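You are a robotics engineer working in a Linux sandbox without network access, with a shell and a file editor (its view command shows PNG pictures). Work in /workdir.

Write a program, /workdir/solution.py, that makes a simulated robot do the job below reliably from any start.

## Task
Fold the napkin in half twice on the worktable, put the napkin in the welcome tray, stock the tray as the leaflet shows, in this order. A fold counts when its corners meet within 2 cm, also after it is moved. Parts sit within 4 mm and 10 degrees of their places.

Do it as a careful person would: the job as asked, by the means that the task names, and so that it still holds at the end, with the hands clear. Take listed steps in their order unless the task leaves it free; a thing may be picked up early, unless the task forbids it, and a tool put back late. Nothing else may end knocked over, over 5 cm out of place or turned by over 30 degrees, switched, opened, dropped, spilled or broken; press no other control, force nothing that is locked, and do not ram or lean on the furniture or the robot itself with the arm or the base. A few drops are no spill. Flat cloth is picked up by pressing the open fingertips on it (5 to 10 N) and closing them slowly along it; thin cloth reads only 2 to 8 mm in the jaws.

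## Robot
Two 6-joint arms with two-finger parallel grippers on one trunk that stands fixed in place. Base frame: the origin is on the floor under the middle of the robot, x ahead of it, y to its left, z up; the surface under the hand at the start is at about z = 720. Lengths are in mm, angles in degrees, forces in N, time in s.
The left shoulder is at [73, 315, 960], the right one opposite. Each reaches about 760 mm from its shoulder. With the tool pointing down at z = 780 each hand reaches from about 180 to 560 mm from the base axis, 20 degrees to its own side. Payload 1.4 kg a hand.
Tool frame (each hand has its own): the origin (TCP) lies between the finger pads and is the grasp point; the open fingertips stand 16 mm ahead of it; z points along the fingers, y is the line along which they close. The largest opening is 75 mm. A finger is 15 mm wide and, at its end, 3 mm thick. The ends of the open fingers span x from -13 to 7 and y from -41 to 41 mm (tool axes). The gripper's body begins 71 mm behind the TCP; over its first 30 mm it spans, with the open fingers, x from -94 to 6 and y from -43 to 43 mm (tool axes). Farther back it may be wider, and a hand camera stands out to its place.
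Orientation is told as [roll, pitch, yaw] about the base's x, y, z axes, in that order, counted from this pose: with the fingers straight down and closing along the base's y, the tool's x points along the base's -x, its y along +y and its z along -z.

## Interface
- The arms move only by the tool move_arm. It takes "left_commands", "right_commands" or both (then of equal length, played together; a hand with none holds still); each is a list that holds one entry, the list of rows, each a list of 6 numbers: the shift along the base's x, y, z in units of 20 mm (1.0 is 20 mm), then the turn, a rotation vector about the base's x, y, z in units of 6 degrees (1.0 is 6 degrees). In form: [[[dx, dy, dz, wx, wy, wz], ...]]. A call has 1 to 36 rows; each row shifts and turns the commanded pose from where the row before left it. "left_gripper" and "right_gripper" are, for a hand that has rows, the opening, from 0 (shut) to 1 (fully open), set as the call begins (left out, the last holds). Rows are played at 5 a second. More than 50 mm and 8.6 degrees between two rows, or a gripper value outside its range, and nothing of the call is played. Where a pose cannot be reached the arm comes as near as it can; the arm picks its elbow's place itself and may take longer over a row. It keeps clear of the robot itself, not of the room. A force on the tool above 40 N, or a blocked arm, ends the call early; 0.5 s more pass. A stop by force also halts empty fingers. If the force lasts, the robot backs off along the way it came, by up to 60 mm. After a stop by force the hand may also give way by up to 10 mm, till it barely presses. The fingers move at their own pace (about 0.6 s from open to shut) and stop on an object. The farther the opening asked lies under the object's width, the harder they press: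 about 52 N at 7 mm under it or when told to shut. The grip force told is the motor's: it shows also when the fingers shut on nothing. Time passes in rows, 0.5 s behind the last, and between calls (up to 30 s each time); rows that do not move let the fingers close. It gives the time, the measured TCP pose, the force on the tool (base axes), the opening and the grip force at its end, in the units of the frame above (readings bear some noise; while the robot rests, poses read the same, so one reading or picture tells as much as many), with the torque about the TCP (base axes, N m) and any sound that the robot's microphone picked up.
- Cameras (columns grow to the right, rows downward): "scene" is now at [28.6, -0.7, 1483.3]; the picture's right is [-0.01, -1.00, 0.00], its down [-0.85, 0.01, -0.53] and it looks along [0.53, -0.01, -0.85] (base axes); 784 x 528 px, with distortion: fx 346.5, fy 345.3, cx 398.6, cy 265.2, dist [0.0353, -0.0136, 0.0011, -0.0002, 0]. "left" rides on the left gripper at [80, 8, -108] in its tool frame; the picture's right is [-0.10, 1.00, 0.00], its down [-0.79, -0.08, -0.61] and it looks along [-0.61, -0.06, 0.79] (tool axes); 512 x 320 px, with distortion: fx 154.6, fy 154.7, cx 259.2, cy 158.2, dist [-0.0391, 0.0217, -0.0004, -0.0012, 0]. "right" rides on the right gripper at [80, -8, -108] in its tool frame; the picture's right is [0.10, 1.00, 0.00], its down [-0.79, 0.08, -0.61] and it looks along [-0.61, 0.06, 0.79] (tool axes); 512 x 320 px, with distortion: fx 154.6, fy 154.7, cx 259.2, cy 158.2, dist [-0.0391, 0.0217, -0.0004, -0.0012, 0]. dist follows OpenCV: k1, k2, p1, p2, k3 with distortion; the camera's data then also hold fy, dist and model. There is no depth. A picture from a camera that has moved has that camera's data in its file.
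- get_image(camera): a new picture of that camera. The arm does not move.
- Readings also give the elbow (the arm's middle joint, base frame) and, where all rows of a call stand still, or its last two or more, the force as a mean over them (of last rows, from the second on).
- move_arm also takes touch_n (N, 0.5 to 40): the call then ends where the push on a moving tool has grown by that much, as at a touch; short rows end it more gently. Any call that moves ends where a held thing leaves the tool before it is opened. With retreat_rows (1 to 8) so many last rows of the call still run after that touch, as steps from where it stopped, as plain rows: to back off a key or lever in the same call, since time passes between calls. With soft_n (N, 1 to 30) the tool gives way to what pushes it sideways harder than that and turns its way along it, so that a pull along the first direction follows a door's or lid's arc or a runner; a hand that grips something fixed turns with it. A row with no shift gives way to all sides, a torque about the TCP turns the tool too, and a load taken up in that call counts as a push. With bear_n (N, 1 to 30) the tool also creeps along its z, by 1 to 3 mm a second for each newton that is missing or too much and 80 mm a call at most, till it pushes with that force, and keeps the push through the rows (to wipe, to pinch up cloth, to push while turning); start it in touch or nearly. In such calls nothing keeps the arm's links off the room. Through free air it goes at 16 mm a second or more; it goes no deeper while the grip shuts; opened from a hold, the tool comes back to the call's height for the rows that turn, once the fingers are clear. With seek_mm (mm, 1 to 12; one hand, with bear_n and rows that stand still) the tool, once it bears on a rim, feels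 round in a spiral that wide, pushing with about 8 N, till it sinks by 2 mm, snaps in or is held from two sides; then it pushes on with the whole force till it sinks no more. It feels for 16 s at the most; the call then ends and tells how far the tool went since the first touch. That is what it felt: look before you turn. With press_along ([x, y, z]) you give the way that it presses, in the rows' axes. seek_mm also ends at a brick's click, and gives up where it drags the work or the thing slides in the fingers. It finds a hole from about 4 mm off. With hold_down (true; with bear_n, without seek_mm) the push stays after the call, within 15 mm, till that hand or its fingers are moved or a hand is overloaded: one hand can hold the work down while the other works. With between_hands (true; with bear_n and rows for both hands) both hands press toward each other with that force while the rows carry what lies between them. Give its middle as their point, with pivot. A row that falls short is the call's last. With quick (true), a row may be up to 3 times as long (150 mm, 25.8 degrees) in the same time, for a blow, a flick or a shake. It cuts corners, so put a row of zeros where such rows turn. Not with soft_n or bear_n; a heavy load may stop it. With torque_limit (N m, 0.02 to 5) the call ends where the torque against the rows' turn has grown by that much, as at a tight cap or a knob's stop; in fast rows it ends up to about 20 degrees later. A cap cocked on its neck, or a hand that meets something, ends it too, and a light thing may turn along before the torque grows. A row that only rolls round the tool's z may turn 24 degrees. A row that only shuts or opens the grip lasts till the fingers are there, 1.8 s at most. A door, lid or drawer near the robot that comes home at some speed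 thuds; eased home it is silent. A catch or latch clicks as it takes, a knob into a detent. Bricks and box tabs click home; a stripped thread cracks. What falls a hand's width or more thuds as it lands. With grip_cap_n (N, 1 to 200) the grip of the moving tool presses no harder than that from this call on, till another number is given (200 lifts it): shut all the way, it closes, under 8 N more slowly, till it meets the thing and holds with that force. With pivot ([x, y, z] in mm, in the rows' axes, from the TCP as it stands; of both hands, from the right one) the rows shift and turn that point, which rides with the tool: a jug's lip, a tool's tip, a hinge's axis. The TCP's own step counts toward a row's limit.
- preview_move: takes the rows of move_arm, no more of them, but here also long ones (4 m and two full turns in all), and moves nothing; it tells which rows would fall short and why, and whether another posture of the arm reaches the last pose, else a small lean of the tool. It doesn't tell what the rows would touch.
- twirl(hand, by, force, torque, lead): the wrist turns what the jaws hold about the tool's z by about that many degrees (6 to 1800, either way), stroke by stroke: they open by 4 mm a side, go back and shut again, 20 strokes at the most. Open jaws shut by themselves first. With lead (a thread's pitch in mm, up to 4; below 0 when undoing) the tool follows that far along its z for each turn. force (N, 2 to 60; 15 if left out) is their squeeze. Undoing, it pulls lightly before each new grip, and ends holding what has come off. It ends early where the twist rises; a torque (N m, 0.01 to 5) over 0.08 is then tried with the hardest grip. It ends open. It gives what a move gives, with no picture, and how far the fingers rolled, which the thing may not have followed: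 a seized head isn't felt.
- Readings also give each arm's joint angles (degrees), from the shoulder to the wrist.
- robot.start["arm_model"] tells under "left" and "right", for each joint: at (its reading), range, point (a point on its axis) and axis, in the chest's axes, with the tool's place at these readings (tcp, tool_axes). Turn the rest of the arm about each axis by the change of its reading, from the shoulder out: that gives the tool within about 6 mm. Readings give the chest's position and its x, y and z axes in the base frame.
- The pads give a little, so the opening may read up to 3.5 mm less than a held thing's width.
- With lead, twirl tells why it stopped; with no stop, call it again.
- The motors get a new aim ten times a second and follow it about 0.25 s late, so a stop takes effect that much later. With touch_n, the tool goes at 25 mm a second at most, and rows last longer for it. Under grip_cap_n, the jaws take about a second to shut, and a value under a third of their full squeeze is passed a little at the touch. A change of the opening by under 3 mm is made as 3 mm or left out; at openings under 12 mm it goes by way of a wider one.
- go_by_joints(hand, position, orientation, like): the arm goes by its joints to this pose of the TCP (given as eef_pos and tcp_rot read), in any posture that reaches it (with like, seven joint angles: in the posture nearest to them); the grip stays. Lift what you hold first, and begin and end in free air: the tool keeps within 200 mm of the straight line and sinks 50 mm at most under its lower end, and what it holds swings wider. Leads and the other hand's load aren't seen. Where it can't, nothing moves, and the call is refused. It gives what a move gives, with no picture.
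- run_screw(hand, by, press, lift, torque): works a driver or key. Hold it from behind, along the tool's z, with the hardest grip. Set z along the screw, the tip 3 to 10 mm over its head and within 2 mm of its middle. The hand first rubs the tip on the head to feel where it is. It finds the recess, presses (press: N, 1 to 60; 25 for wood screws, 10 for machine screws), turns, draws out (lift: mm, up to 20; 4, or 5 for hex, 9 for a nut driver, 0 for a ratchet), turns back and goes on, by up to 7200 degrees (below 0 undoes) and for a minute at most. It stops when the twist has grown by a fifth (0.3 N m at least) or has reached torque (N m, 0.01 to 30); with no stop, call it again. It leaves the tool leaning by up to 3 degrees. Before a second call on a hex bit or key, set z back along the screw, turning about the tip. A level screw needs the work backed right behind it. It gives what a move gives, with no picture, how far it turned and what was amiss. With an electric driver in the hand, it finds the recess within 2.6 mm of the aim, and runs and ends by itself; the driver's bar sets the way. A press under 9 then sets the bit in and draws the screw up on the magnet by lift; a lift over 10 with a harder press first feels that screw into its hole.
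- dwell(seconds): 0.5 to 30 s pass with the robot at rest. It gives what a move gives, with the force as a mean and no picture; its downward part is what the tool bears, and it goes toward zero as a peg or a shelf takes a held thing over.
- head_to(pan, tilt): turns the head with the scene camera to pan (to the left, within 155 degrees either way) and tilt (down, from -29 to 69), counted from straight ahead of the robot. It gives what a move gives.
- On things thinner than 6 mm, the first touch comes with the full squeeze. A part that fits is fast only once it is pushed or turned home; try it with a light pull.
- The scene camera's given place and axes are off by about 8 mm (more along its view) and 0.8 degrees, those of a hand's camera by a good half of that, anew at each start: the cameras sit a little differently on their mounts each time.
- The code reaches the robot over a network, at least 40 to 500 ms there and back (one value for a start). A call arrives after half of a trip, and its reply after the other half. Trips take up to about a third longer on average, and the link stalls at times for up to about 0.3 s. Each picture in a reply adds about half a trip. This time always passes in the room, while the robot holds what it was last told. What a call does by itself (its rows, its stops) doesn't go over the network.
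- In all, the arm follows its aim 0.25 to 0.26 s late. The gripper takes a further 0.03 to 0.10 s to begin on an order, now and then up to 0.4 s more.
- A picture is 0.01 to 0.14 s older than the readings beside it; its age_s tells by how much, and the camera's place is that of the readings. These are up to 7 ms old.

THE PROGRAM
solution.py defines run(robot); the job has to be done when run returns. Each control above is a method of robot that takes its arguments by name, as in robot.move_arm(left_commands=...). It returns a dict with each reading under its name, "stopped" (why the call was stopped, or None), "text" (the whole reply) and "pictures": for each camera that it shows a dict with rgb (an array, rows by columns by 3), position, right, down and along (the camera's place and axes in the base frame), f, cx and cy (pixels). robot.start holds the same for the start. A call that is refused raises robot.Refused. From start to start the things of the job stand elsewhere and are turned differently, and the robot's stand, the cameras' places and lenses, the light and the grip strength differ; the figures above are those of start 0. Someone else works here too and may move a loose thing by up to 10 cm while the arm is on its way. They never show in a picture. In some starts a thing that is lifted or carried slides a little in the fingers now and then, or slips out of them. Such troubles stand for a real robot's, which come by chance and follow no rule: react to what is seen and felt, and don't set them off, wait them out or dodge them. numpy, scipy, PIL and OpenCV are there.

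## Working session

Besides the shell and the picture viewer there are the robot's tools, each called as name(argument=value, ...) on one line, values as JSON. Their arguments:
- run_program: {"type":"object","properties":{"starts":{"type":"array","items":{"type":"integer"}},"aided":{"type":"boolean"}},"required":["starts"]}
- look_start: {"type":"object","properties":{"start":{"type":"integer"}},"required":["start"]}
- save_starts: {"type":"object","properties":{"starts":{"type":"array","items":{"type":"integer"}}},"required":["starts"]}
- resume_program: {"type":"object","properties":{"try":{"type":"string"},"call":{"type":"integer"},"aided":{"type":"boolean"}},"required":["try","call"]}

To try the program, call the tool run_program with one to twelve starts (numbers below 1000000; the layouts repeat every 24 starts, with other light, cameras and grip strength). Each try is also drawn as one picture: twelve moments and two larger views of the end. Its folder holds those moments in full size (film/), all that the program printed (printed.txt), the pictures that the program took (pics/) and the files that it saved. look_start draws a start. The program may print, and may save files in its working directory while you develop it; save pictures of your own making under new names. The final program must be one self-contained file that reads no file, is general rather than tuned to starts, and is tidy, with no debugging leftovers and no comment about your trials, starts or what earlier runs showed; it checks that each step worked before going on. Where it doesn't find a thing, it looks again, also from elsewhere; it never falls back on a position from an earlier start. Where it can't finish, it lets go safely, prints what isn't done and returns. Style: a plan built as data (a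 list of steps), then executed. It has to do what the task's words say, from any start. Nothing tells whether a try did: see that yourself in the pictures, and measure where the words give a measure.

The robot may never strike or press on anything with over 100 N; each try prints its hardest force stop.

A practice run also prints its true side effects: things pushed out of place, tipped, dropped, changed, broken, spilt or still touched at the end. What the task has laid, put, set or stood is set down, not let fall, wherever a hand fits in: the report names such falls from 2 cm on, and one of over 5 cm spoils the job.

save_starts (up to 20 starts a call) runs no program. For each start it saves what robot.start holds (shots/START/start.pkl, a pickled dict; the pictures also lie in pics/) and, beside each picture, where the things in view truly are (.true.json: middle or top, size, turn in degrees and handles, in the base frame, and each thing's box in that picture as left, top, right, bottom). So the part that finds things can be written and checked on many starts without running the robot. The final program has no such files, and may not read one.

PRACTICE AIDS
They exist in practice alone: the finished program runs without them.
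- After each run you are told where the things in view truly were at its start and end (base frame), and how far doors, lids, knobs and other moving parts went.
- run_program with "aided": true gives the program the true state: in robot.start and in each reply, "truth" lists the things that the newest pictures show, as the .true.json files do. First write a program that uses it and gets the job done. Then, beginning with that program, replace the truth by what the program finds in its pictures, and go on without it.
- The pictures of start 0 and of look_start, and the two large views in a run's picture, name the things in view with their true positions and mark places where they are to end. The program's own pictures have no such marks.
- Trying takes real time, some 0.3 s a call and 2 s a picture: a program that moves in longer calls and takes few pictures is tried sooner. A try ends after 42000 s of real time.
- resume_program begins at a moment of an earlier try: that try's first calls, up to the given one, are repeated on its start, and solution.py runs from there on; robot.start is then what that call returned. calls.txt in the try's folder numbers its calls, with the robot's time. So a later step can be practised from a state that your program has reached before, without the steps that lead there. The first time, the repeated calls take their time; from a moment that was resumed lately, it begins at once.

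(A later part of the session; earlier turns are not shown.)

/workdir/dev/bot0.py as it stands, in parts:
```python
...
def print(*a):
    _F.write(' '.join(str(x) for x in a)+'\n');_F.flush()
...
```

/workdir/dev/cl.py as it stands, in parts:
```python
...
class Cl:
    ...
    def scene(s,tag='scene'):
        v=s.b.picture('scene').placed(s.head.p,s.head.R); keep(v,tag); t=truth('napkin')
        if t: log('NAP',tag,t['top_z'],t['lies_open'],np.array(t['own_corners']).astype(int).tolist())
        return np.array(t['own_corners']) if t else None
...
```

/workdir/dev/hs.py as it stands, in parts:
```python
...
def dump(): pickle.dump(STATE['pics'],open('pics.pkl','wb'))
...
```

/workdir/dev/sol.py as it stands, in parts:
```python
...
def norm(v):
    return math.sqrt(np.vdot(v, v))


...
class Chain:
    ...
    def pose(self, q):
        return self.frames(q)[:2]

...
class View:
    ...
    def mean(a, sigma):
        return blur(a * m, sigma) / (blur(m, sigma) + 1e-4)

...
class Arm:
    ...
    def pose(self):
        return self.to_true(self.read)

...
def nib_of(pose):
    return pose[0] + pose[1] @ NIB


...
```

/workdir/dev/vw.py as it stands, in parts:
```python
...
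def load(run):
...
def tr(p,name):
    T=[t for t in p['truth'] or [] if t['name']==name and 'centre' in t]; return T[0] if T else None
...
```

```bash
cd /workdir/dev; cat p_pt2.py | cut -c1-260; for r in ../runs/08[0-4]*; do echo $r; grep -E "VARIANT|SEE|RES|gaps" $r/log.txt | cut -c1-200 | tail -6; done; python -c "import mujoco" ; which gcc cc g++ clang tcc rustc go; python -c "import numba"
```

```text
import sys; sys.path.insert(0,'/workdir/dev')
from hs import *
from p_lab4 import look_at,closeups
def plan(w,C,V):
    a,b,c,d=C; (hem,closed),(hem2,closed2)=sorted([(a,b),(d,c)],key=lambda e:e[0][0]+e[1][0])
    along=unit(hem2+closed2-hem-closed); across=unit(closed-hem); t=np.radians(V['ang']); tc=np.radians(V['angc'])
    u=np.cos(t)*along+np.sin(t)*across; v=np.cos(tc)*along-np.sin(tc)*across
    wishes=[Pinch(hem+V['ih'][0]*along+V['ih'][1]*across,bearing(u),V['oh'],press=V['fh']),Pinch(closed+V['ic'][0]*along-V['ic'][1]*across,bearing(v),V['oc'],press=V['fc'])]
    Q=w.choose_pinches(dict(zip(w.arms,sorted(wishes,key=lambda p:-p.point[1]))),0,range(20,51,5))
    if not Q: raise Trouble('no pinch')
    return Q,hem,along
def stops(w,Q,along,V,far=None):
    m=np.mean([p.point for p in Q.values()],axis=0); n=np.cross(Z,along)
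    def stop(p,t):
        return {a:(p+q.point-m,tool(q.yaw+t*wrap(bearing(along)-a.side*V['end']-q.yaw),q.lean+t*(V['lean']-q.lean))) for a,q in Q.items()}
    back=m+(V['xh']-m[0])/along[0]*along
    if far is None: return [stop(m+(back-m)*.1+70*Z,0),stop(m+(back-m)*.4+135*Z,0),stop(back+140*Z,0)]
    return [stop(far-along*d+z*Z,t) for d,z,t in ((150,125,.3),(90,100,.7),(35,50,1),(0,V['zl'],1))]
def page(w,c,V):
    Q,hem,along=plan(w,w.in_order(c),V); H=min(Q,key=lambda a:norm(Q[a].point-hem)); order=np.argsort(np.linalg.norm(OC()-hem,axis=1)); top,bot=order[:2],order[2:]
    n=np.cross(Z,along)*-H.side; A=np.array([along,n,Z]); m=np.mean([p.point for p in Q.values()],axis=0)
    STATE['pics'][-1].update(poses=[p.pose for p in Q.values()],pinches=list(Q.values())); log('MID plan',[(round(p.yaw),p.lean) for p in Q.values()],'held',((OC()[top]-Q[H].point)@A.T).round().tolist(),'pair2',A@(OC()[bot[0]]-OC()[bot[1]]))
    def mid(tag,a=None):
        w.overview(); STATE['pics'][-1].update(tag='mid',what=tag); p=nib_of(H.pose)
        log('MID',tag,((OC()[top]-p)@A.T).round().astype(int).tolist(),((OC()[bot]-at_height(p,720))@A.T).round().astype(int).tolist(),[x.opening for x in Q],'nib',p)
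        for x in Q: keep(x.view_from(x.pose,w.body.picture(x.name)),x.name,what=tag,pose=x.pose,opening=x.opening)
    sol.HOOK=lambda tag,a=None: log('MID',tag,*[f'{x.opening} {A@(nib_of(x.pose)-p.point)}' for x,p in Q.items()])
    w.pinch(Q,25); w.carry(stops(w,Q,along,V),pace=16,loaded=True); mid('hang')
    far=at_height(OC()[bot].mean(0),720)+V['off'][0]*along+V['off'][1]*n+m-Q[H].point
    S=stops(w,Q,along,V,far); w.carry(S,pace=14,loaded=True); w.body.settle(w.holding(S[-1],(7.,3.)),within=1.5,rounds=2); mid('down')
    w.let_go(list(Q),V['rel'])
D=dict(ang=60,angc=65,ih=(19,19),ic=(19,17),oh=50,oc=44,fh=16,fc=10,xh=260,end=105,lean=45,zl=9,off=(-6,6),rel=36)
@guarded
def run(robot):
    V=dict(D); V.update(variant()); P.update(out=.35); P.update(V.get('P',{})); w=resumed(NapkinWork,robot,'/workdir/runs/'+V['pkl']); w.body.call('dwell',seconds=.5); w.stage=2
    c=look_at(w,'swivel'); page(w,c,V)
    c=look_at(w,'fold2'); oc=OC(); log('RES',max(gaps()),(oc-at_height(oc.mean(0),720)).round().astype(int).tolist())
../runs/080_start722
[0 0s 1r] VARIANT dict(pkl='074_start722/half89.pkl',top=(2,3),until=1,fx=-5)
[2 242s 4r] SEE swivel area 0.49 sides [289. 140. 295. 140.] true 0.51 [293, 292, 10, 6, 289, 296] [1. 3. 4. 5.]
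../runs/081_start722
[0 0s 1r] VARIANT dict(pkl='074_start722/half89.pkl')
[2 242s 3r] SEE swivel area 0.49 sides [289. 140. 295. 140.] true 0.51 [293, 292, 10, 6, 289, 296] [1. 3. 4. 5.]
../runs/082_start810
[162 320s 448r]   SEEK [ 4.9 -4.4  2. ] F [-7.3  0.1  8.8] 40.0] the right tool went since the first touch: [0.0, -1.5, -2.0] chest position: [-0.2, 0.0, 960.2] chest axes: [[1.0, 0.0, 0.0001], [0.0, 
[260 512s 669r]   SEEK [4.  1.4 2.5] F [1.3 1.1 0.6] , 0.0, 0.0], [0.0, 1.0, 0.0], [0.0, 0.0, 1.0]] head pan, tilt: [0.1, 57.9] stopped in row 2 (right hand): it sank and bears again, or is held from 
../runs/082_start816
../runs/082_start818
../runs/082_start831
../runs/083_start840
[425 1050s 1292r]   SEEK [ 0.6 -7.7 14.5] F [-3.4 -0.1  8.8]  the right tool went since the first touch: [0.2, 1.7, 0.5] chest position: [-0.1, 0.2, 960.0] chest axes: [[1.0, 0.0, 0.0002], [0.0, 1.0, 
[440 1073s 1335r]   SEEK [-2.8 13.8 30.7] F [-3.8 -2.5 11.6] e right tool went since the first touch: [-1.5, 22.2, 0.2] chest position: [-0.3, -0.0, 959.9] chest axes: [[1.0, 0.0, 0.0002], [0.0, 1.0, 
[455 1110s 1395r]   SEEK [10.7  1.4 22.8] F [-4.8 -0.3  9.4] h: [-0.5, -0.3, -0.5] chest position: [-0.3, -0.0, 959.9] chest axes: [[1.0, 0.0, 0.0002], [0.0, 1.0, -0.0001], [-0.0002, 0.0001, 1.0]] hea
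../runs/083_start841
../runs/083_start843
../runs/083_start844
../runs/083_start845
[432 1209s 1625r]   SEEK [-1.4 -2.   7.8] F [ 3.6  1.7 10.1] e right tool went since the first touch: [-0.2, -0.5, -0.7] chest position: [-0.4, 0.2, 960.0] chest axes: [[1.0, 0.0, 0.0002], [0.0, 1.0, 
[447 1249s 1818r]   SEEK [-4.  -2.2  6.4] F [ 3.5 -0.1 10.1] e right tool went since the first touch: [-0.1, -0.8, -0.5] chest position: [-0.3, 0.2, 960.0] chest axes: [[1.0, 0.0, 0.0002], [0.0, 1.0, 
[462 1289s 2019r]   SEEK [-2.6  1.8  4.9] F [-0.2 -0.4  9.8] e right tool went since the first touch: [-0.3, -0.5, -0.2] chest position: [-0.3, 0.1, 960.0] chest axes: [[1.0, 0.0, 0.0001], [0.0, 1.0, 
[501 1394s 2323r]   SEEK [-0.3 -5.4  3.6] F [ 0.  -0.7  2.4] 0.0001], [0.0, 1.0, 0.0], [-0.0001, 0.0, 1.0]] head pan, tilt: [0.1, 58.1] stopped in row 2 (right hand): it sank and bears again, or is he
../runs/083_start846
[389 857s 1071r]   SEEK [-5.7 -3.3  4.1] F [-4.2  1.   9.5] e right tool went since the first touch: [-2.0, 0.1, -4.3] chest position: [-0.1, -0.0, 960.0] chest axes: [[1.0, 0.0, 0.0002], [0.0, 1.0, -
[447 963s 1187r]   SEEK [-4.4 -0.9  3.7] F [-1.   0.4  2.5] 0.0001], [0.0, 1.0, 0.0], [-0.0001, 0.0, 1.0]] head pan, tilt: [0.0, 58.1] stopped in row 2 (right hand): it sank and bears again, or is hel
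../runs/083_start848
[84 177s 338r]   SEEK [ 7.6 -1.7 -4.9] F [-1.9  0.2  3.6] , [0.0, 1.0, -0.0001], [-0.0002, 0.0001, 1.0]] head pan, tilt: [0.0, 58.1] stopped in row 2 (right hand): it sank and bears again, or is held 
../runs/083_start850
[450 943s 1128r]   SEEK [ 2.7 -3.1  6.4] F [ 2.3  1.7 10.7] he right tool went since the first touch: [0.2, 0.1, -0.1] chest position: [-0.2, 0.2, 960.1] chest axes: [[1.0, 0.0, 0.0002], [0.0, 1.0, -0
[465 974s 1178r]   SEEK [-4.8 -3.7  4.2] F [2.9 1.1 9.9] e right tool went since the first touch: [1.6, -1.8, -4.5] chest position: [-0.1, 0.2, 960.1] chest axes: [[1.0, 0.0, 0.0001], [0.0, 1.0, -0.00
../runs/083_start851
[88 218s 392r]   SEEK [ 0.4 -0.9  4.8] F [-1.   0.3  6.3] e right tool went since the first touch: [-0.4, -1.1, -0.2] chest position: [-0.1, 0.1, 959.9] chest axes: [[1.0, 0.0, 0.0001], [0.0, 1.0, -0.
[103 250s 443r]   SEEK [-11.1  -8.1   3.1] F [0.8 2.  9.5]  right tool went since the first touch: [-10.1, -4.3, -6.9] chest position: [-0.1, 0.1, 959.9] chest axes: [[1.0, 0.0, 0.0002], [0.0, 1.0, -0
[390 880s 1129r]   SEEK [-2.7 -1.9  1.8] F [-0.9 -0.2  3. ] 0.0001], [0.0, 1.0, 0.0], [-0.0001, 0.0, 1.0]] head pan, tilt: [0.0, 57.9] stopped in row 2 (right hand): it sank and bears again, or is hel
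[449 1000s 1268r]   SEEK [ 7.7 -0.8 10.5] F [-8.7 -0.7  9.4] he right tool went since the first touch: [1.1, -0.2, -1.3] chest position: [-0.2, 0.1, 959.9] chest axes: [[1.0, 0.0, 0.0002], [0.0, 1.0, 
[464 1034s 1329r]   SEEK [-3.8 -0.3 10.1] F [-1.   0.2  9.3] he right tool went since the first touch: [0.1, -0.2, -0.1] chest position: [-0.1, 0.1, 959.9] chest axes: [[1.0, 0.0, 0.0002], [0.0, 1.0, 
[479 1067s 1388r]   SEEK [-4.9 -6.  18.9] F [-1.  -0.6 11. ]  the right tool went since the first touch: [0.0, 0.0, 0.4] chest position: [-0.4, 0.0, 960.0] chest axes: [[1.0, 0.0, 0.0003], [0.0, 1.0, 
../runs/083_start853
[397 921s 1182r]   SEEK [-2.7 -2.4  2.9] F [-0.8  0.1  3.5] , [0.0, 1.0, -0.0001], [-0.0001, 0.0001, 1.0]] head pan, tilt: [0.0, 57.9] stopped in row 2 (right hand): it sank and bears again, or is hel
../runs/083_start857
[379 967s 1211r]   SEEK [ 1.4 -3.1  2.8] F [ 2.2 -2.8  9.8] rst touch: [1.1, -0.4, -2.0] chest position: [-0.0, -0.0, 959.9] chest axes: [[1.0, 0.0, 0.0001], [0.0, 1.0, 0.0], [-0.0001, 0.0, 1.0]] head
../runs/083_start862
[332 799s 1053r]   SEEK [ 29.9  -4.4 -22.8] F [ 4.5 -0.5  4.4] 110.0] the right tool went since the first touch: [0.7, -0.5, -0.9] chest position: [0.1, 0.2, 959.9] chest axes: [[1.0, 0.0, 0.0], [0.0,
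../runs/084_start864
[437 1095s 2153r] CLOTH area 0.89 sides [274. 275. 269. 289.] blunt [12.  4.  1. 15.] gaps [280, 273, 269, 278, 413, 363] xy 413 z [1, 11, 1, 1]
[455 1148s 2237r] CLOTH area 0.33 sides [306.  65. 330. 131.] blunt [14.  1. 11. 55.] gaps [121, 198, 231, 149, 346, 43] xy 346 z [1, 5, 1, 15]
[475 1208s 2372r] CLOTH area 0.69 sides [233. 239. 232. 260.] blunt [ 7.  4.  3. 19.] gaps [242, 233, 197, 282, 361, 306] xy 361 z [1, 4, 1, 1]
[495 1257s 2453r] CLOTH area 0.81 sides [280. 253. 247. 270.] blunt [11.  4.  1. 10.] gaps [267, 273, 263, 255, 395, 352] xy 395 z [4, 15, 1, 1]
[513 1308s 2576r] CLOTH area 0.75 sides [256. 252. 275. 234.] blunt [11.  4. 10.  7.] gaps [228, 273, 250, 182, 304, 349] xy 349 z [6, 11, 1, 1]
[533 1364s 2683r] CLOTH area 0.75 sides [236. 265. 236. 276.] blunt [ 5.  3.  1. 15.] gaps [266, 274, 238, 188, 354, 332] xy 354 z [4, 15, 1, 6]
../runs/084_start870
[721 1565s 2350r] DID fold_once False gaps [2, 10, 289, 297, 291, 295] xy 297 z [3, 4, 10, 3]
[722 1565s 2353r] CLOTH area 0.52 sides [151. 293. 149. 296.] blunt [6. 1. 4. 9.] gaps [2, 10, 289, 297, 291, 295] xy 297 z [3, 4, 10, 3]
[741 1618s 2436r] CLOTH area 0.89 sides [255. 295. 259. 289.] blunt [3. 0. 2. 2.] gaps [279, 272, 268, 290, 390, 394] xy 394 z [1, 1, 9, 2]
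[756 1650s 2473r] CLOTH area 0.86 sides [248. 275. 258. 299.] blunt [2. 7. 4. 1.] gaps [279, 275, 271, 270, 388, 386] xy 388 z [1, 1, 12, 1]
[771 1686s 2542r] CLOTH area 0.84 sides [238. 258. 283. 297.] blunt [ 7.  9.  3. 10.] gaps [287, 241, 275, 289, 392, 379] xy 392 z [1, 1, 8, 1]
[793 1749s 2665r] CLOTH area 0.58 sides [289. 228. 192. 191.] blunt [11.  9.  7. 14.] gaps [202, 163, 153, 262, 283, 257] xy 283 z [1, 1, 4, 1]
../runs/084_start875
[384 1155s 2451r] CLOTH area 0.84 sides [250. 272. 281. 266.] blunt [1. 0. 8. 7.] gaps [247, 290, 261, 279, 381, 381] xy 381 z [2, 1, 2, 1]
[405 1218s 2555r] CLOTH area 0.71 sides [221. 257. 269. 245.] blunt [11.  3.  9.  5.] gaps [263, 245, 255, 163, 331, 320] xy 331 z [1, 1, 1, 3]
[412 1253s 2590r] CLOTH area 0.69 sides [226. 257. 244. 247.] blunt [14.  3.  9.  2.] gaps [263, 245, 255, 163, 331, 320] xy 331 z [1, 1, 1, 3]
[419 1286s 2630r] CLOTH area 0.69 sides [220. 256. 249. 246.] blunt [10.  3.  8.  1.] gaps [263, 245, 255, 163, 331, 320] xy 331 z [1, 1, 1, 3]
[426 1318s 2665r] CLOTH area 0.69 sides [226. 256. 245. 246.] blunt [14.  3.  9.  2.] gaps [263, 245, 255, 163, 331, 320] xy 331 z [1, 1, 1, 3]
[433 1355s 2707r] CLOTH area 0.69 sides [220. 256. 250. 246.] blunt [10.  4.  9.  1.] gaps [263, 245, 255, 163, 331, 320] xy 331 z [1, 1, 1, 3]
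../runs/084_start877
[301 990s 2014r] CLOTH area 0.31 sides [356.  70. 326. 140.] blunt [91. 36.  8. 15.] gaps [163, 231, 241, 157, 385, 40] xy 384 z [5, 11, 24, 1]
[320 1054s 2174r] CLOTH area 0.28 sides [158. 308.  69. 224.] blunt [41. 41.  6. 28.] gaps [162, 112, 148, 214, 307, 58] xy 307 z [1, 5, 9, 8]
[335 1108s 2257r] CLOTH area 0.45 sides [310. 101. 351. 181.] blunt [13. 10. 52. 51.] gaps [108, 207, 155, 263, 94, 357] xy 356 z [10, 15, 13, 1]
[355 1172s 2395r] CLOTH area 0.45 sides [258. 224. 237. 182.] blunt [ 1.  6. 75. 42.] gaps [77, 166, 201, 246, 199, 293] xy 293 z [1, 1, -49, 1]
[372 1239s 2551r] CLOTH area 0.43 sides [227. 272.  91. 220.] blunt [ 3. 11.  3.  2.] gaps [199, 149, 122, 211, 113, 254] xy 254 z [5, 1, 1, 0]
[388 1290s 2625r] CLOTH area 0.44 sides [229. 279. 100. 218.] blunt [ 1. 25.  1.  2.] gaps [198, 148, 120, 206, 114, 253] xy 253 z [5, 1, 1, 2]
../runs/084_start878
[396 1065s 2042r] CLOTH area 0.16 sides [134.  92. 102. 156.] blunt [17. 15.  2. 12.] gaps [30, 57, 35, 71, 17, 74] xy 70 z [9, 38, 5, 1]
[413 1111s 2183r] CLOTH area 0.20 sides [136. 127. 131. 136.] blunt [ 6.  3. 17. 21.] gaps [62, 70, 65, 77, 24, 114] xy 106 z [1, 53, 1, 11]
[432 1170s 2304r] CLOTH area 0.32 sides [266.  32. 360. 183.] blunt [ 4. 12.  1. 42.] gaps [84, 158, 162, 232, 80, 316] xy 315 z [17, 27, 6, 1]
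[452 1228s 2398r] CLOTH area 0.14 sides [ 81. 165.  95. 134.] blunt [ 1.  4.  8. 25.] gaps [113, 163, 38, 83, 104, 154] xy 163 z [21, 11, 9, 0]
[476 1288s 2512r] CLOTH area 0.53 sides [287. 272.  84. 271.] blunt [16.  5.  1. 23.] gaps [193, 264, 260, 160, 136, 321] xy 321 z [3, 11, 1, 1]
[497 1345s 2630r] CLOTH area 0.62 sides [148. 302. 306. 203.] blunt [ 8.  1. 19. 11.] gaps [71, 285, 258, 251, 193, 299] xy 299 z [3, 1, 1, 1]
../runs/084_start883
[451 1144s 2269r] CLOTH area 0.68 sides [267. 207. 249. 245.] blunt [ 2.  3.  4. 15.] gaps [264, 212, 221, 177, 294, 323] xy 323 z [1, 3, 1, 1]
[471 1196s 2363r] CLOTH area 0.84 sides [278. 238. 287. 275.] blunt [17.  4.  4. 16.] gaps [270, 234, 216, 274, 365, 335] xy 365 z [1, 8, 2, 1]
[491 1246s 2455r] CLOTH area 0.79 sides [288. 265. 253. 236.] blunt [2. 7. 0. 7.] gaps [264, 241, 204, 276, 347, 345] xy 347 z [17, 7, 13, 1]
[511 1297s 2540r] CLOTH area 0.83 sides [264. 229. 292. 286.] blunt [13.  3.  3. 16.] gaps [262, 240, 198, 291, 359, 334] xy 359 z [10, 8, 21, 1]
[531 1341s 2573r] CLOTH area 0.83 sides [264. 229. 292. 286.] blunt [13.  3.  3. 16.] gaps [262, 240, 198, 291, 359, 334] xy 359 z [10, 8, 21, 1]
[550 1393s 2694r] CLOTH area 0.88 sides [288. 265. 266. 279.] blunt [14.  4.  8.  8.] gaps [272, 245, 229, 277, 361, 360] xy 361 z [1, 1, 11, 13]
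../runs/084_start884
[353 1064s 2069r] CLOTH area 0.36 sides [ 94. 271. 357. 155.] blunt [38. 10. 34. 16.] gaps [243, 164, 126, 235, 349, 54] xy 342 z [4, 1, -64, 1]
[369 1112s 2165r] CLOTH area 0.32 sides [375.  47. 303. 168.] blunt [53. 21. 14.  5.] gaps [272, 137, 129, 244, 378, 44] xy 378 z [1, 16, 3, 11]
[386 1166s 2262r] CLOTH area 0.46 sides [292.  93. 246. 218.] blunt [ 9. 10.  2. 13.] gaps [289, 261, 23, 188, 269, 272] xy 289 z [1, 11, 1, 16]
[404 1223s 2371r] CLOTH area 0.60 sides [274. 199. 242. 199.] blunt [1. 6. 1. 7.] gaps [242, 248, 217, 218, 292, 359] xy 359 z [16, 1, 13, 20]
[435 1300s 2490r] CLOTH area 0.63 sides [204. 226. 238. 282.] blunt [38.  9. 10. 12.] gaps [275, 187, 203, 182, 296, 299] xy 298 z [16, 1, 12, 17]
[457 1364s 2602r] CLOTH area 0.63 sides [215. 221. 276. 216.] blunt [14.  7.  2.  6.] gaps [260, 173, 143, 159, 273, 248] xy 272 z [21, 1, 3, 1]
../runs/084_start891
[16 32s 56r] CLOTH area 0.20 sides [201. 135. 140. 121.] blunt [50. 17. 27.  4.] gaps [88, 141, 112, 94, 69, 176] xy 176 z [0, 5, 1, 1]
../runs/084_start892
[16 34s 67r] CLOTH area 0.20 sides [144. 158. 169. 146.] blunt [ 4. 31.  9. 63.] gaps [88, 141, 112, 94, 69, 176] xy 176 z [0, 5, 1, 1]
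../runs/084_start896
[16 38s 74r] CLOTH area 0.20 sides [159. 135. 148. 159.] blunt [10. 54.  5. 31.] gaps [88, 141, 112, 94, 69, 176] xy 176 z [0, 5, 1, 1]
../runs/084_start898
[16 36s 65r] CLOTH area 0.20 sides [187. 140. 153. 111.] blunt [42. 14. 34.  2.] gaps [88, 141, 112, 94, 69, 176] xy 176 z [0, 5, 1, 1]
../runs/084_start905
[16 36s 76r] CLOTH area 0.20 sides [197. 142. 146. 108.] blunt [43. 20. 29.  1.] gaps [88, 141, 112, 94, 69, 176] xy 176 z [0, 5, 1, 1]which: no gcc in (/usr/local/sbin:/usr/local/bin:/usr/sbin:/usr/bin:/sbin:/bin)
which: no cc in (/usr/local/sbin:/usr/local/bin:/usr/sbin:/usr/bin:/sbin:/bin)
which: no g++ in (/usr/local/sbin:/usr/local/bin:/usr/sbin:/usr/bin:/sbin:/bin)
which: no clang in (/usr/local/sbin:/usr/local/bin:/usr/sbin:/usr/bin:/sbin:/bin)
which: no tcc in (/usr/local/sbin:/usr/local/bin:/usr/sbin:/usr/bin:/sbin:/bin)
which: no rustc in (/usr/local/sbin:/usr/local/bin:/usr/sbin:/usr/bin:/sbin:/bin)
which: no go in (/usr/local/sbin:/usr/local/bin:/usr/sbin:/usr/bin:/sbin:/bin)
Traceback (most recent call last):
  File "<string>", line 1, in <module>
    import numba
ModuleNotFoundError: No module named 'numba'
```

```bash
cd /workdir/dev
grep -vE "look|NAP |grip" ../runs/081_start722/log.txt | cut -c1-220 | tail -22 | grep -vE "^\s+(File|~|\^)"; echo; grep -E "MID|RES" ../runs/075_start720/log.txt | cut -c1-200
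```

```text
[2 242s 3r] SEE swivel area 0.49 sides [289. 140. 295. 140.] true 0.51 [293, 292, 10, 6, 289, 296] [1. 3. 4. 5.]
[2 242s 3r] MID plan [(-37, 40), (89, 45)] held [[-17.0, -22.0, 4.0], [-20.0, -13.0, 3.0]] pair2 [-3.4 -2.4 -4. ]
[8 258s 21r] MID pressed 49.7 [1.6 7.6 1.8] 43.6 [ 2.8 -2.  -0.2]
[9 266s 54r] MID shut 4.0 [5.7 7.4 1.6] 5.4 [ 6.9 -3.3 -0.4]
[10 268s 65r] MID lifted 3.6 [-2.9 12.1 31.5] 2.5 [-5.3 -2.9 26.2]
[12 272s 89r] MID hang [[-5, -19, 12], [-15, -16, -14]] [[175, -36, 1], [178, -34, 5]] [3.6, 2.5] nib [237.4  -9.1 865. ]
[14 272s 97r] Traceback (most recent call last):
    try: f(robot)
    S=stops(w,Q,along,V,far); w.carry(S,pace=14,loaded=True); w.body.settle(w.holding(S[-1],(7.,3.)),within=1.5,rounds=2); mid('down')
    poses = [self.holding(stop, (11.0, 7.0, 3.0)) for stop in stops]
    raise Trouble('the hands cannot hold the napkin there')
sol.Trouble: the hands cannot hold the napkin there


[14 241s 644r] MID lifted [[-5, -7, -8], [-4, -6, -6]] [[168, -160, 3], [181, -159, 1]] [1.7, 1.3] nib [413.1 141.5 834.5]
[21 249s 688r] MID hang [[-6, -4, -3], [-5, -2, -3]] [[36, 32, 52], [-27, 5, 31]] [1.7, 1.3] nib [ 204.   -51.6 1034.1]
[25 256s 721r] MID far [[-6, -5, 0], [-5, -3, 1]] [[-165, 36, 2], [-205, 22, 1]] [1.7, 1.3] nib [504.8 -51.5 839.6]
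[32 265s 763r] MID down [[-6, -6, 1], [-5, -4, 1]] [[7, -17, 1], [-29, -37, 1]] [1.7, 1.3] nib [338.2  -2.8 727.8]
[39 276s 782r] RES 41 [[-16, -22, 1], [20, -2, 1], [-6, 14, 4], [2, 8, 2]]
```

```bash
cd /workdir/dev; grep -E "Pinch\(|^D=|def " p_rv2.py | cut -c1-260; grep -E "VARIANT|grip" ../runs/075_start720/log.txt | cut -c1-200; ls ../runs/075_start720/pics | grep png | tr '\n' ' '; python - <<'EOF'
import cv2,glob,numpy as np
F=sorted(glob.glob('/workdir/runs/075_start720/pics/*scene.png'))[-7:]
ims=[cv2.resize(cv2.imread(f)[170:370,290:510],None,fx=1.75,fy=1.75,interpolation=cv2.INTER_CUBIC) for f in F]
while len(ims)<8: ims.append(ims[0]*0)
cv2.imwrite('a.png',np.vstack([np.hstack(ims[:4]),np.hstack(ims[4:])]))
EOF
```

```text
def plan(w,C,V):
    wishes=[Pinch(hem+V['ih']*unit(along+across),bearing(u),V['oh'],press=V['fh']),Pinch(closed+V['ic']*unit(along-across),bearing(v),V['oc'],press=V['fc'])]
def reversal(w,c,V):
    def mid(tag,a=None):
def run(robot):
[0 0s 591r] VARIANT dict(pkl='074_start720/half92.pkl',ang=60)
[11 237s 621r]   grip left 6.3 1.2N nib [368.4 145.3 719.7] [-74.8  46.5  -0.5] F [ 0.3 -0.6  1.8] right 1.3 51.6N nib [337.7  44.  719.9] [44.7 46.5  0.1] F [-4.4 -5.8 11.2]
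[12 239s 630r]   grip left 1.7 49.4N nib [368.9 144.8 720.2] [-75.   46.7  -0.3] F [-0.2  0.6  0.6] right 1.3 51.9N nib [337.8  44.8 720.7] [44.6 46.7  0.2] F [-3.3 -4.8  9.2]
[35 266s 771r]   grip left 33.7 0.1N nib [337.4 105.8 726.1] [-59.3  44.2  -0.4] F [ 1.5 -0.9  1.7] right 34.3 0.2N nib [337.9  -3.  727.7] [60.5 45.   0.1] F [-0.3 -0.4  1.5]ls: cannot access '../runs/075_start720/pics': No such file or directory
Traceback (most recent call last):
  File "<stdin>", line 4, in <module>
IndexError: list index out of range
```

View /workdir/dev/a.png

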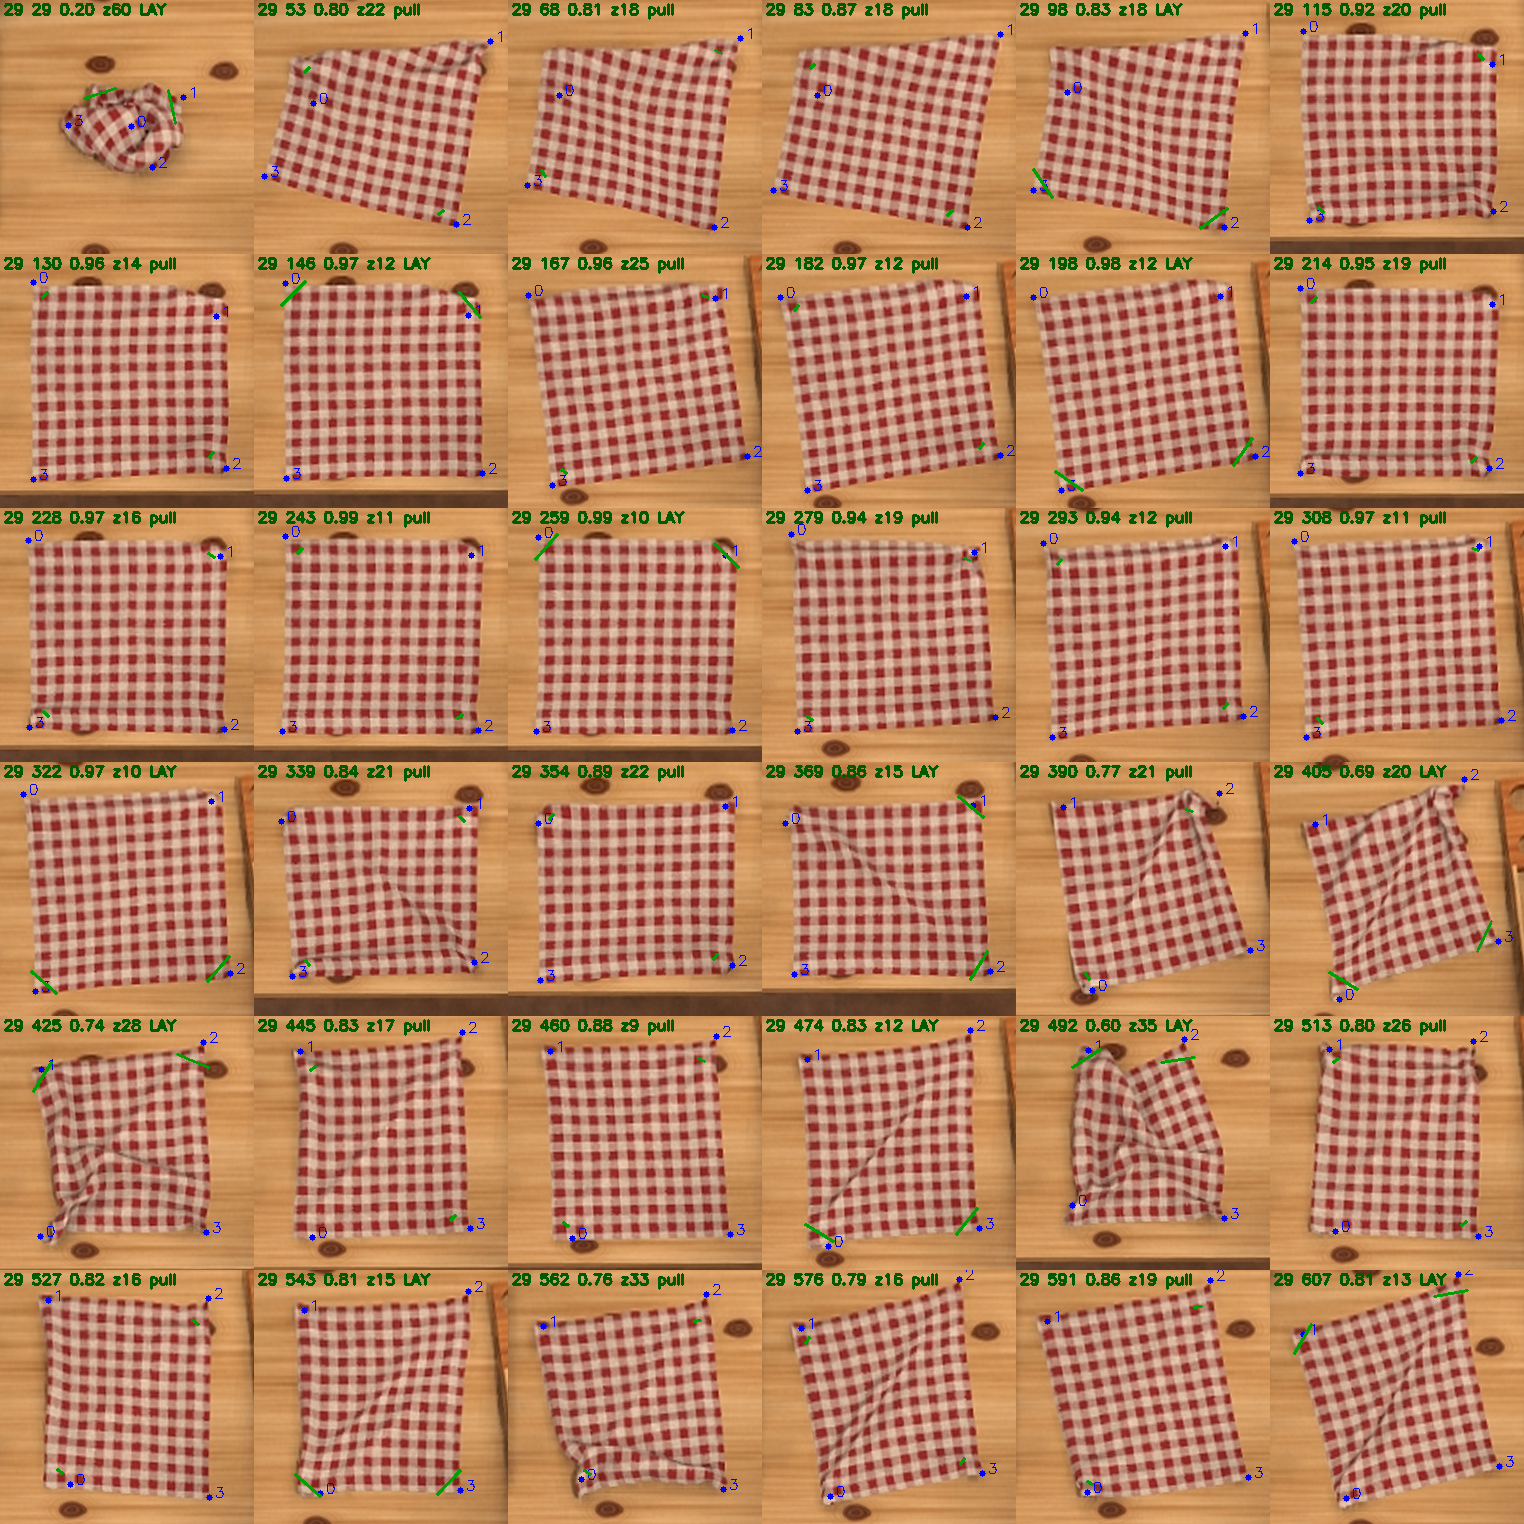

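```bash
cd /workdir/dev; cat > t162.py <<'EOF'
from vw import *
import os
rows=[]
for r in sorted(os.listdir('../runs')):
    if r[:3] not in('114','095') or r[:3]=='095' and int(r[9:])//24%2: continue
    P=load(r); F=glob.glob(f'../runs/{r}/fold_again*.pkl')+glob.glob(f'../runs/{r}/fold2*.pkl')
    import hl; OFF=pickle.load(open(F[0],'rb'))[1]
    for i,p in enumerate(P):
        if p.get('what')=='fold_again':
            last=lambda f:[q for q in P[:i] if f(q)][-1]
            st=[last(lambda q:q['tag']=='stage' and q['stage']==s) for s in('shut','hang')]
            b=last(lambda q:q.get('what')=='swivel'); f1=last(lambda q:q.get('what')=='fold_once'); pre=last(lambda q:q.get('what')=='spread')
            oc=lambda q:np.array(tr(q,'napkin')['own_corners'],float)+OFF
            C=[oc(q) for q in [b]+st+[p]]; c0=oc(pre)
            topl=c0[:,0]<c0[:,0].mean(); near=C[0][:,0]<C[0][:,0].mean()
            o=[np.flatnonzero((near==n)&(topl==t))[0] for n,t in((1,1),(1,0),(0,0),(0,1))]
            s=np.sign(C[0][:,1].mean()-OFF[1]-tr(b,'napkin')['centre'][1])
            S=[q for q in P[:i] if q['n']>b['n'] and q['tag']=='stripes' and q['pinch'].opening>60]
            rows.append(dict(r=r,n=p['n'],s=s,o=o,C=[c[o] for c in C],c0=c0[o],c1=oc(f1)[o],press=[(q['what'],q['miss'],q['pose']) for q in S],pinch=S[0]['pinch'],shut=st[0]['poses'][int(s<0)],hang=st[1]['poses'][int(s<0)],op=[q['openings'][::int(s)] for q in st],ns=(pre['n'],f1['n'],b['n']),OFF=OFF))
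pickle.dump(rows,open('f2rows.pkl','wb'))
EOF
python t162.py; cat > t163.py <<'EOF'
from vw import *
R=pickle.load(open('f2rows.pkl','rb')); out=[]
for d in R:
    C=d['C']; s=d['s']; h=nib_of(d['hang'])[2]-C[2][:,2]; pose=d['press'][-1][2]; n=nib_of(pose)
    ins=lambda i,j,n=n: s*((C[0][i]+C[0][j])[1]/2-n[1])
    g=max(norm(a-b) for a in C[3] for b in C[3]); x=C[3][:,0]
    out.append((x[0]+x[3]-x[1]-x[2],f"{d['r'][-3:]} {d['n']:4d} {'L' if s>0 else 'R'} {d['o'][1]%2} g{g:.0f} shed {x[0]+x[3]-x[1]-x[2]:3.0f} asym {x[2]-x[1]:3.0f} pre {(C[0][0]+C[0][3]-C[0][1]-C[0][2])[0]/2:4.1f} inset top {ins(0,3):2.0f} inner {ins(1,2):2.0f} shut {ins(1,2,nib_of(d['shut'])):2.0f} dx {(nib_of(d['shut'])-n)[0]:3.0f} lean {d['pinch'].lean} {np.degrees(np.arccos(-pose[1][2,2])):.0f} np {len(d['press'])-1} miss {s*d['press'][-1][1]:4.1f} op {d['op'][0]} {d['op'][1][0]} len {norm(C[0][0]-C[0][3]):.0f} {norm(C[0][1]-C[0][2]):.0f}"))
for o in sorted(out): print(o[1])
EOF
python t163.py
```

```text
023  868 R 0 g31 shed  -7 asym  19 pre -0.5 inset top 10 inner -1 shut -0 dx   2 lean 35 36 np 3 miss -0.8 op [4.3, 2.0] 3.3 len 277 278
021  167 L 1 g17 shed   2 asym   3 pre -4.5 inset top 11 inner  5 shut  7 dx   1 lean 35 36 np 1 miss -0.3 op [3.6, 2.0] 3.4 len 293 297
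023  277 R 1 g13 shed   2 asym   4 pre -0.5 inset top 10 inner  9 shut 10 dx  -0 lean 35 37 np 4 miss -2.1 op [4.0, 2.6] 3.6 len 293 298
974  307 R 1 g24 shed   2 asym   6 pre  2.5 inset top 14 inner 12 shut 13 dx   2 lean 35 36 np 2 miss -0.2 op [6.0, 2.4] 2.8 len 294 293
012  654 R 1 g12 shed   3 asym  -2 pre  0.5 inset top 13 inner  7 shut  8 dx  -4 lean 35 38 np 2 miss  1.5 op [7.4, 2.2] 2.8 len 294 294
013  234 R 0 g9 shed   5 asym   2 pre  4.0 inset top  9 inner  7 shut  9 dx   2 lean 35 36 np 1 miss  0.0 op [4.4, 2.8] 3.4 len 295 293
980  224 R 0 g10 shed   6 asym   8 pre  2.0 inset top 16 inner 14 shut 14 dx   3 lean 40 42 np 1 miss  0.6 op [3.8, 1.9] 3.2 len 293 293
009  461 R 0 g26 shed   8 asym  23 pre  3.5 inset top 10 inner 13 shut 14 dx   1 lean 40 42 np 1 miss -0.6 op [3.4, 1.7] 3.2 len 289 290
016  457 R 1 g25 shed   8 asym   4 pre -3.0 inset top 10 inner 11 shut 15 dx   3 lean 35 36 np 2 miss -1.4 op [8.5, 3.2] 3.0 len 294 297
027  889 L 0 g17 shed  10 asym  -6 pre -3.0 inset top  5 inner  6 shut  8 dx   3 lean 35 36 np 2 miss  1.1 op [10.0, 1.7] 3.1 len 295 295
969  224 R 0 g9 shed  10 asym   0 pre  1.0 inset top 15 inner 13 shut 11 dx   6 lean 40 42 np 1 miss -0.1 op [3.5, 1.6] 3.2 len 293 293
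009 1482 R 1 g16 shed  11 asym -13 pre -5.0 inset top  5 inner 10 shut 12 dx  -1 lean 40 42 np 4 miss  1.8 op [6.5, 5.3] 2.7 len 292 293
016 1428 R 0 g28 shed  12 asym  21 pre  7.5 inset top 10 inner  6 shut 10 dx   1 lean 35 36 np 4 miss -1.2 op [3.0, 2.3] 2.8 len 288 292
976  217 R 0 g9 shed  12 asym   2 pre  2.0 inset top 16 inner 13 shut 14 dx   5 lean 35 37 np 1 miss  0.7 op [5.9, 1.7] 2.6 len 296 294
016 1240 R 1 g21 shed  13 asym -17 pre -3.0 inset top 11 inner 12 shut 14 dx  -0 lean 35 37 np 1 miss  0.9 op [8.1, 2.1] 3.0 len 291 290
962  216 L 1 g41 shed  13 asym  35 pre  2.5 inset top 13 inner 11 shut 11 dx   2 lean 35 35 np 1 miss  1.1 op [6.6, 2.0] 2.7 len 294 297
011  555 R 0 g28 shed  14 asym -19 pre -2.5 inset top  7 inner  8 shut 10 dx  -3 lean 35 36 np 2 miss -1.0 op [3.6, 2.1] 3.4 len 295 294
967  230 R 1 g35 shed  14 asym  24 pre -0.5 inset top 15 inner 10 shut  8 dx   6 lean 40 42 np 1 miss  1.0 op [3.0, 5.9] 3.0 len 292 295
012  201 R 0 g28 shed  15 asym  24 pre 10.5 inset top 12 inner  6 shut  6 dx  -1 lean 35 37 np 1 miss  0.8 op [6.5, 3.6] 2.8 len 298 295
029 1306 L 0 g17 shed  15 asym  14 pre  3.0 inset top  7 inner  5 shut  5 dx  -0 lean 35 36 np 1 miss  0.7 op [8.2, 2.0] 2.9 len 293 293
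972  419 L 1 g11 shed  16 asym  -2 pre -1.0 inset top 10 inner  4 shut  3 dx   4 lean 35 36 np 1 miss -0.2 op [3.1, 1.7] 3.1 len 292 296
011 1210 R 0 g56 shed  17 asym -19 pre  1.5 inset top  7 inner -3 shut -1 dx  -3 lean 35 36 np 1 miss -0.8 op [4.4, 1.9] 3.6 len 280 288
009  935 R 0 g24 shed  18 asym  14 pre 12.5 inset top 16 inner  3 shut  4 dx  -4 lean 40 42 np 1 miss -0.5 op [6.5, 2.3] 2.7 len 291 290
016  737 R 1 g26 shed  18 asym -17 pre -0.5 inset top 13 inner 14 shut 18 dx  -1 lean 35 37 np 2 miss  0.8 op [8.5, 1.8] 2.8 len 288 291
025  298 L 0 g29 shed  18 asym  18 pre  6.5 inset top 11 inner  3 shut  5 dx   0 lean 35 36 np 2 miss -1.1 op [7.6, 2.2] 2.7 len 295 298
014  916 L 0 g30 shed  19 asym  22 pre  7.5 inset top  8 inner -0 shut  1 dx  -3 lean 35 37 np 1 miss -0.1 op [7.4, 8.2] 2.7 len 292 292
960  208 L 1 g27 shed  19 asym  23 pre -1.0 inset top 11 inner 11 shut 11 dx   2 lean 35 36 np 1 miss -0.0 op [7.2, 2.3] 2.7 len 295 297
016  204 R 0 g23 shed  20 asym  15 pre  3.5 inset top 13 inner  9 shut 11 dx   6 lean 35 37 np 3 miss -1.0 op [3.0, 1.8] 3.0 len 297 294
972  233 L 0 g26 shed  21 asym  20 pre  7.0 inset top 13 inner  7 shut  7 dx   2 lean 30 30 np 1 miss  0.3 op [3.4, 2.0] 3.1 len 289 295
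014  220 L 0 g24 shed  23 asym -15 pre -3.0 inset top  6 inner  3 shut  4 dx  -0 lean 35 36 np 5 miss -0.8 op [6.6, 2.3] 2.7 len 291 297
018  282 L 1 g32 shed  23 asym   6 pre  2.0 inset top  7 inner  5 shut  6 dx   0 lean 35 37 np 2 miss -0.6 op [6.0, 2.1] 2.6 len 295 297
025 1543 L 0 g35 shed  25 asym  -3 pre 19.5 inset top 16 inner  7 shut  8 dx  -0 lean 35 36 np 2 miss -0.4 op [4.1, 3.2] 3.5 len 265 282
029 1132 R 0 g31 shed  27 asym  19 pre  3.0 inset top  4 inner 10 shut 12 dx   4 lean 35 36 np 3 miss -0.8 op [3.2, 2.1] 3.0 len 287 288
027  222 L 1 g43 shed  32 asym  31 pre  5.5 inset top  8 inner  1 shut  2 dx   2 lean 35 37 np 3 miss -0.7 op [3.7, 1.7] 3.2 len 294 297
009 1183 L 0 g25 shed  38 asym   3 pre  8.5 inset top  1 inner  9 shut  9 dx  -0 lean 25 25 np 1 miss -0.2 op [5.3, 1.9] 2.5 len 291 294
029 1449 L 1 g42 shed  41 asym -26 pre  3.0 inset top  6 inner  9 shut 12 dx  -4 lean 35 36 np 1 miss -0.3 op [6.1, 1.6] 2.5 len 281 294
```

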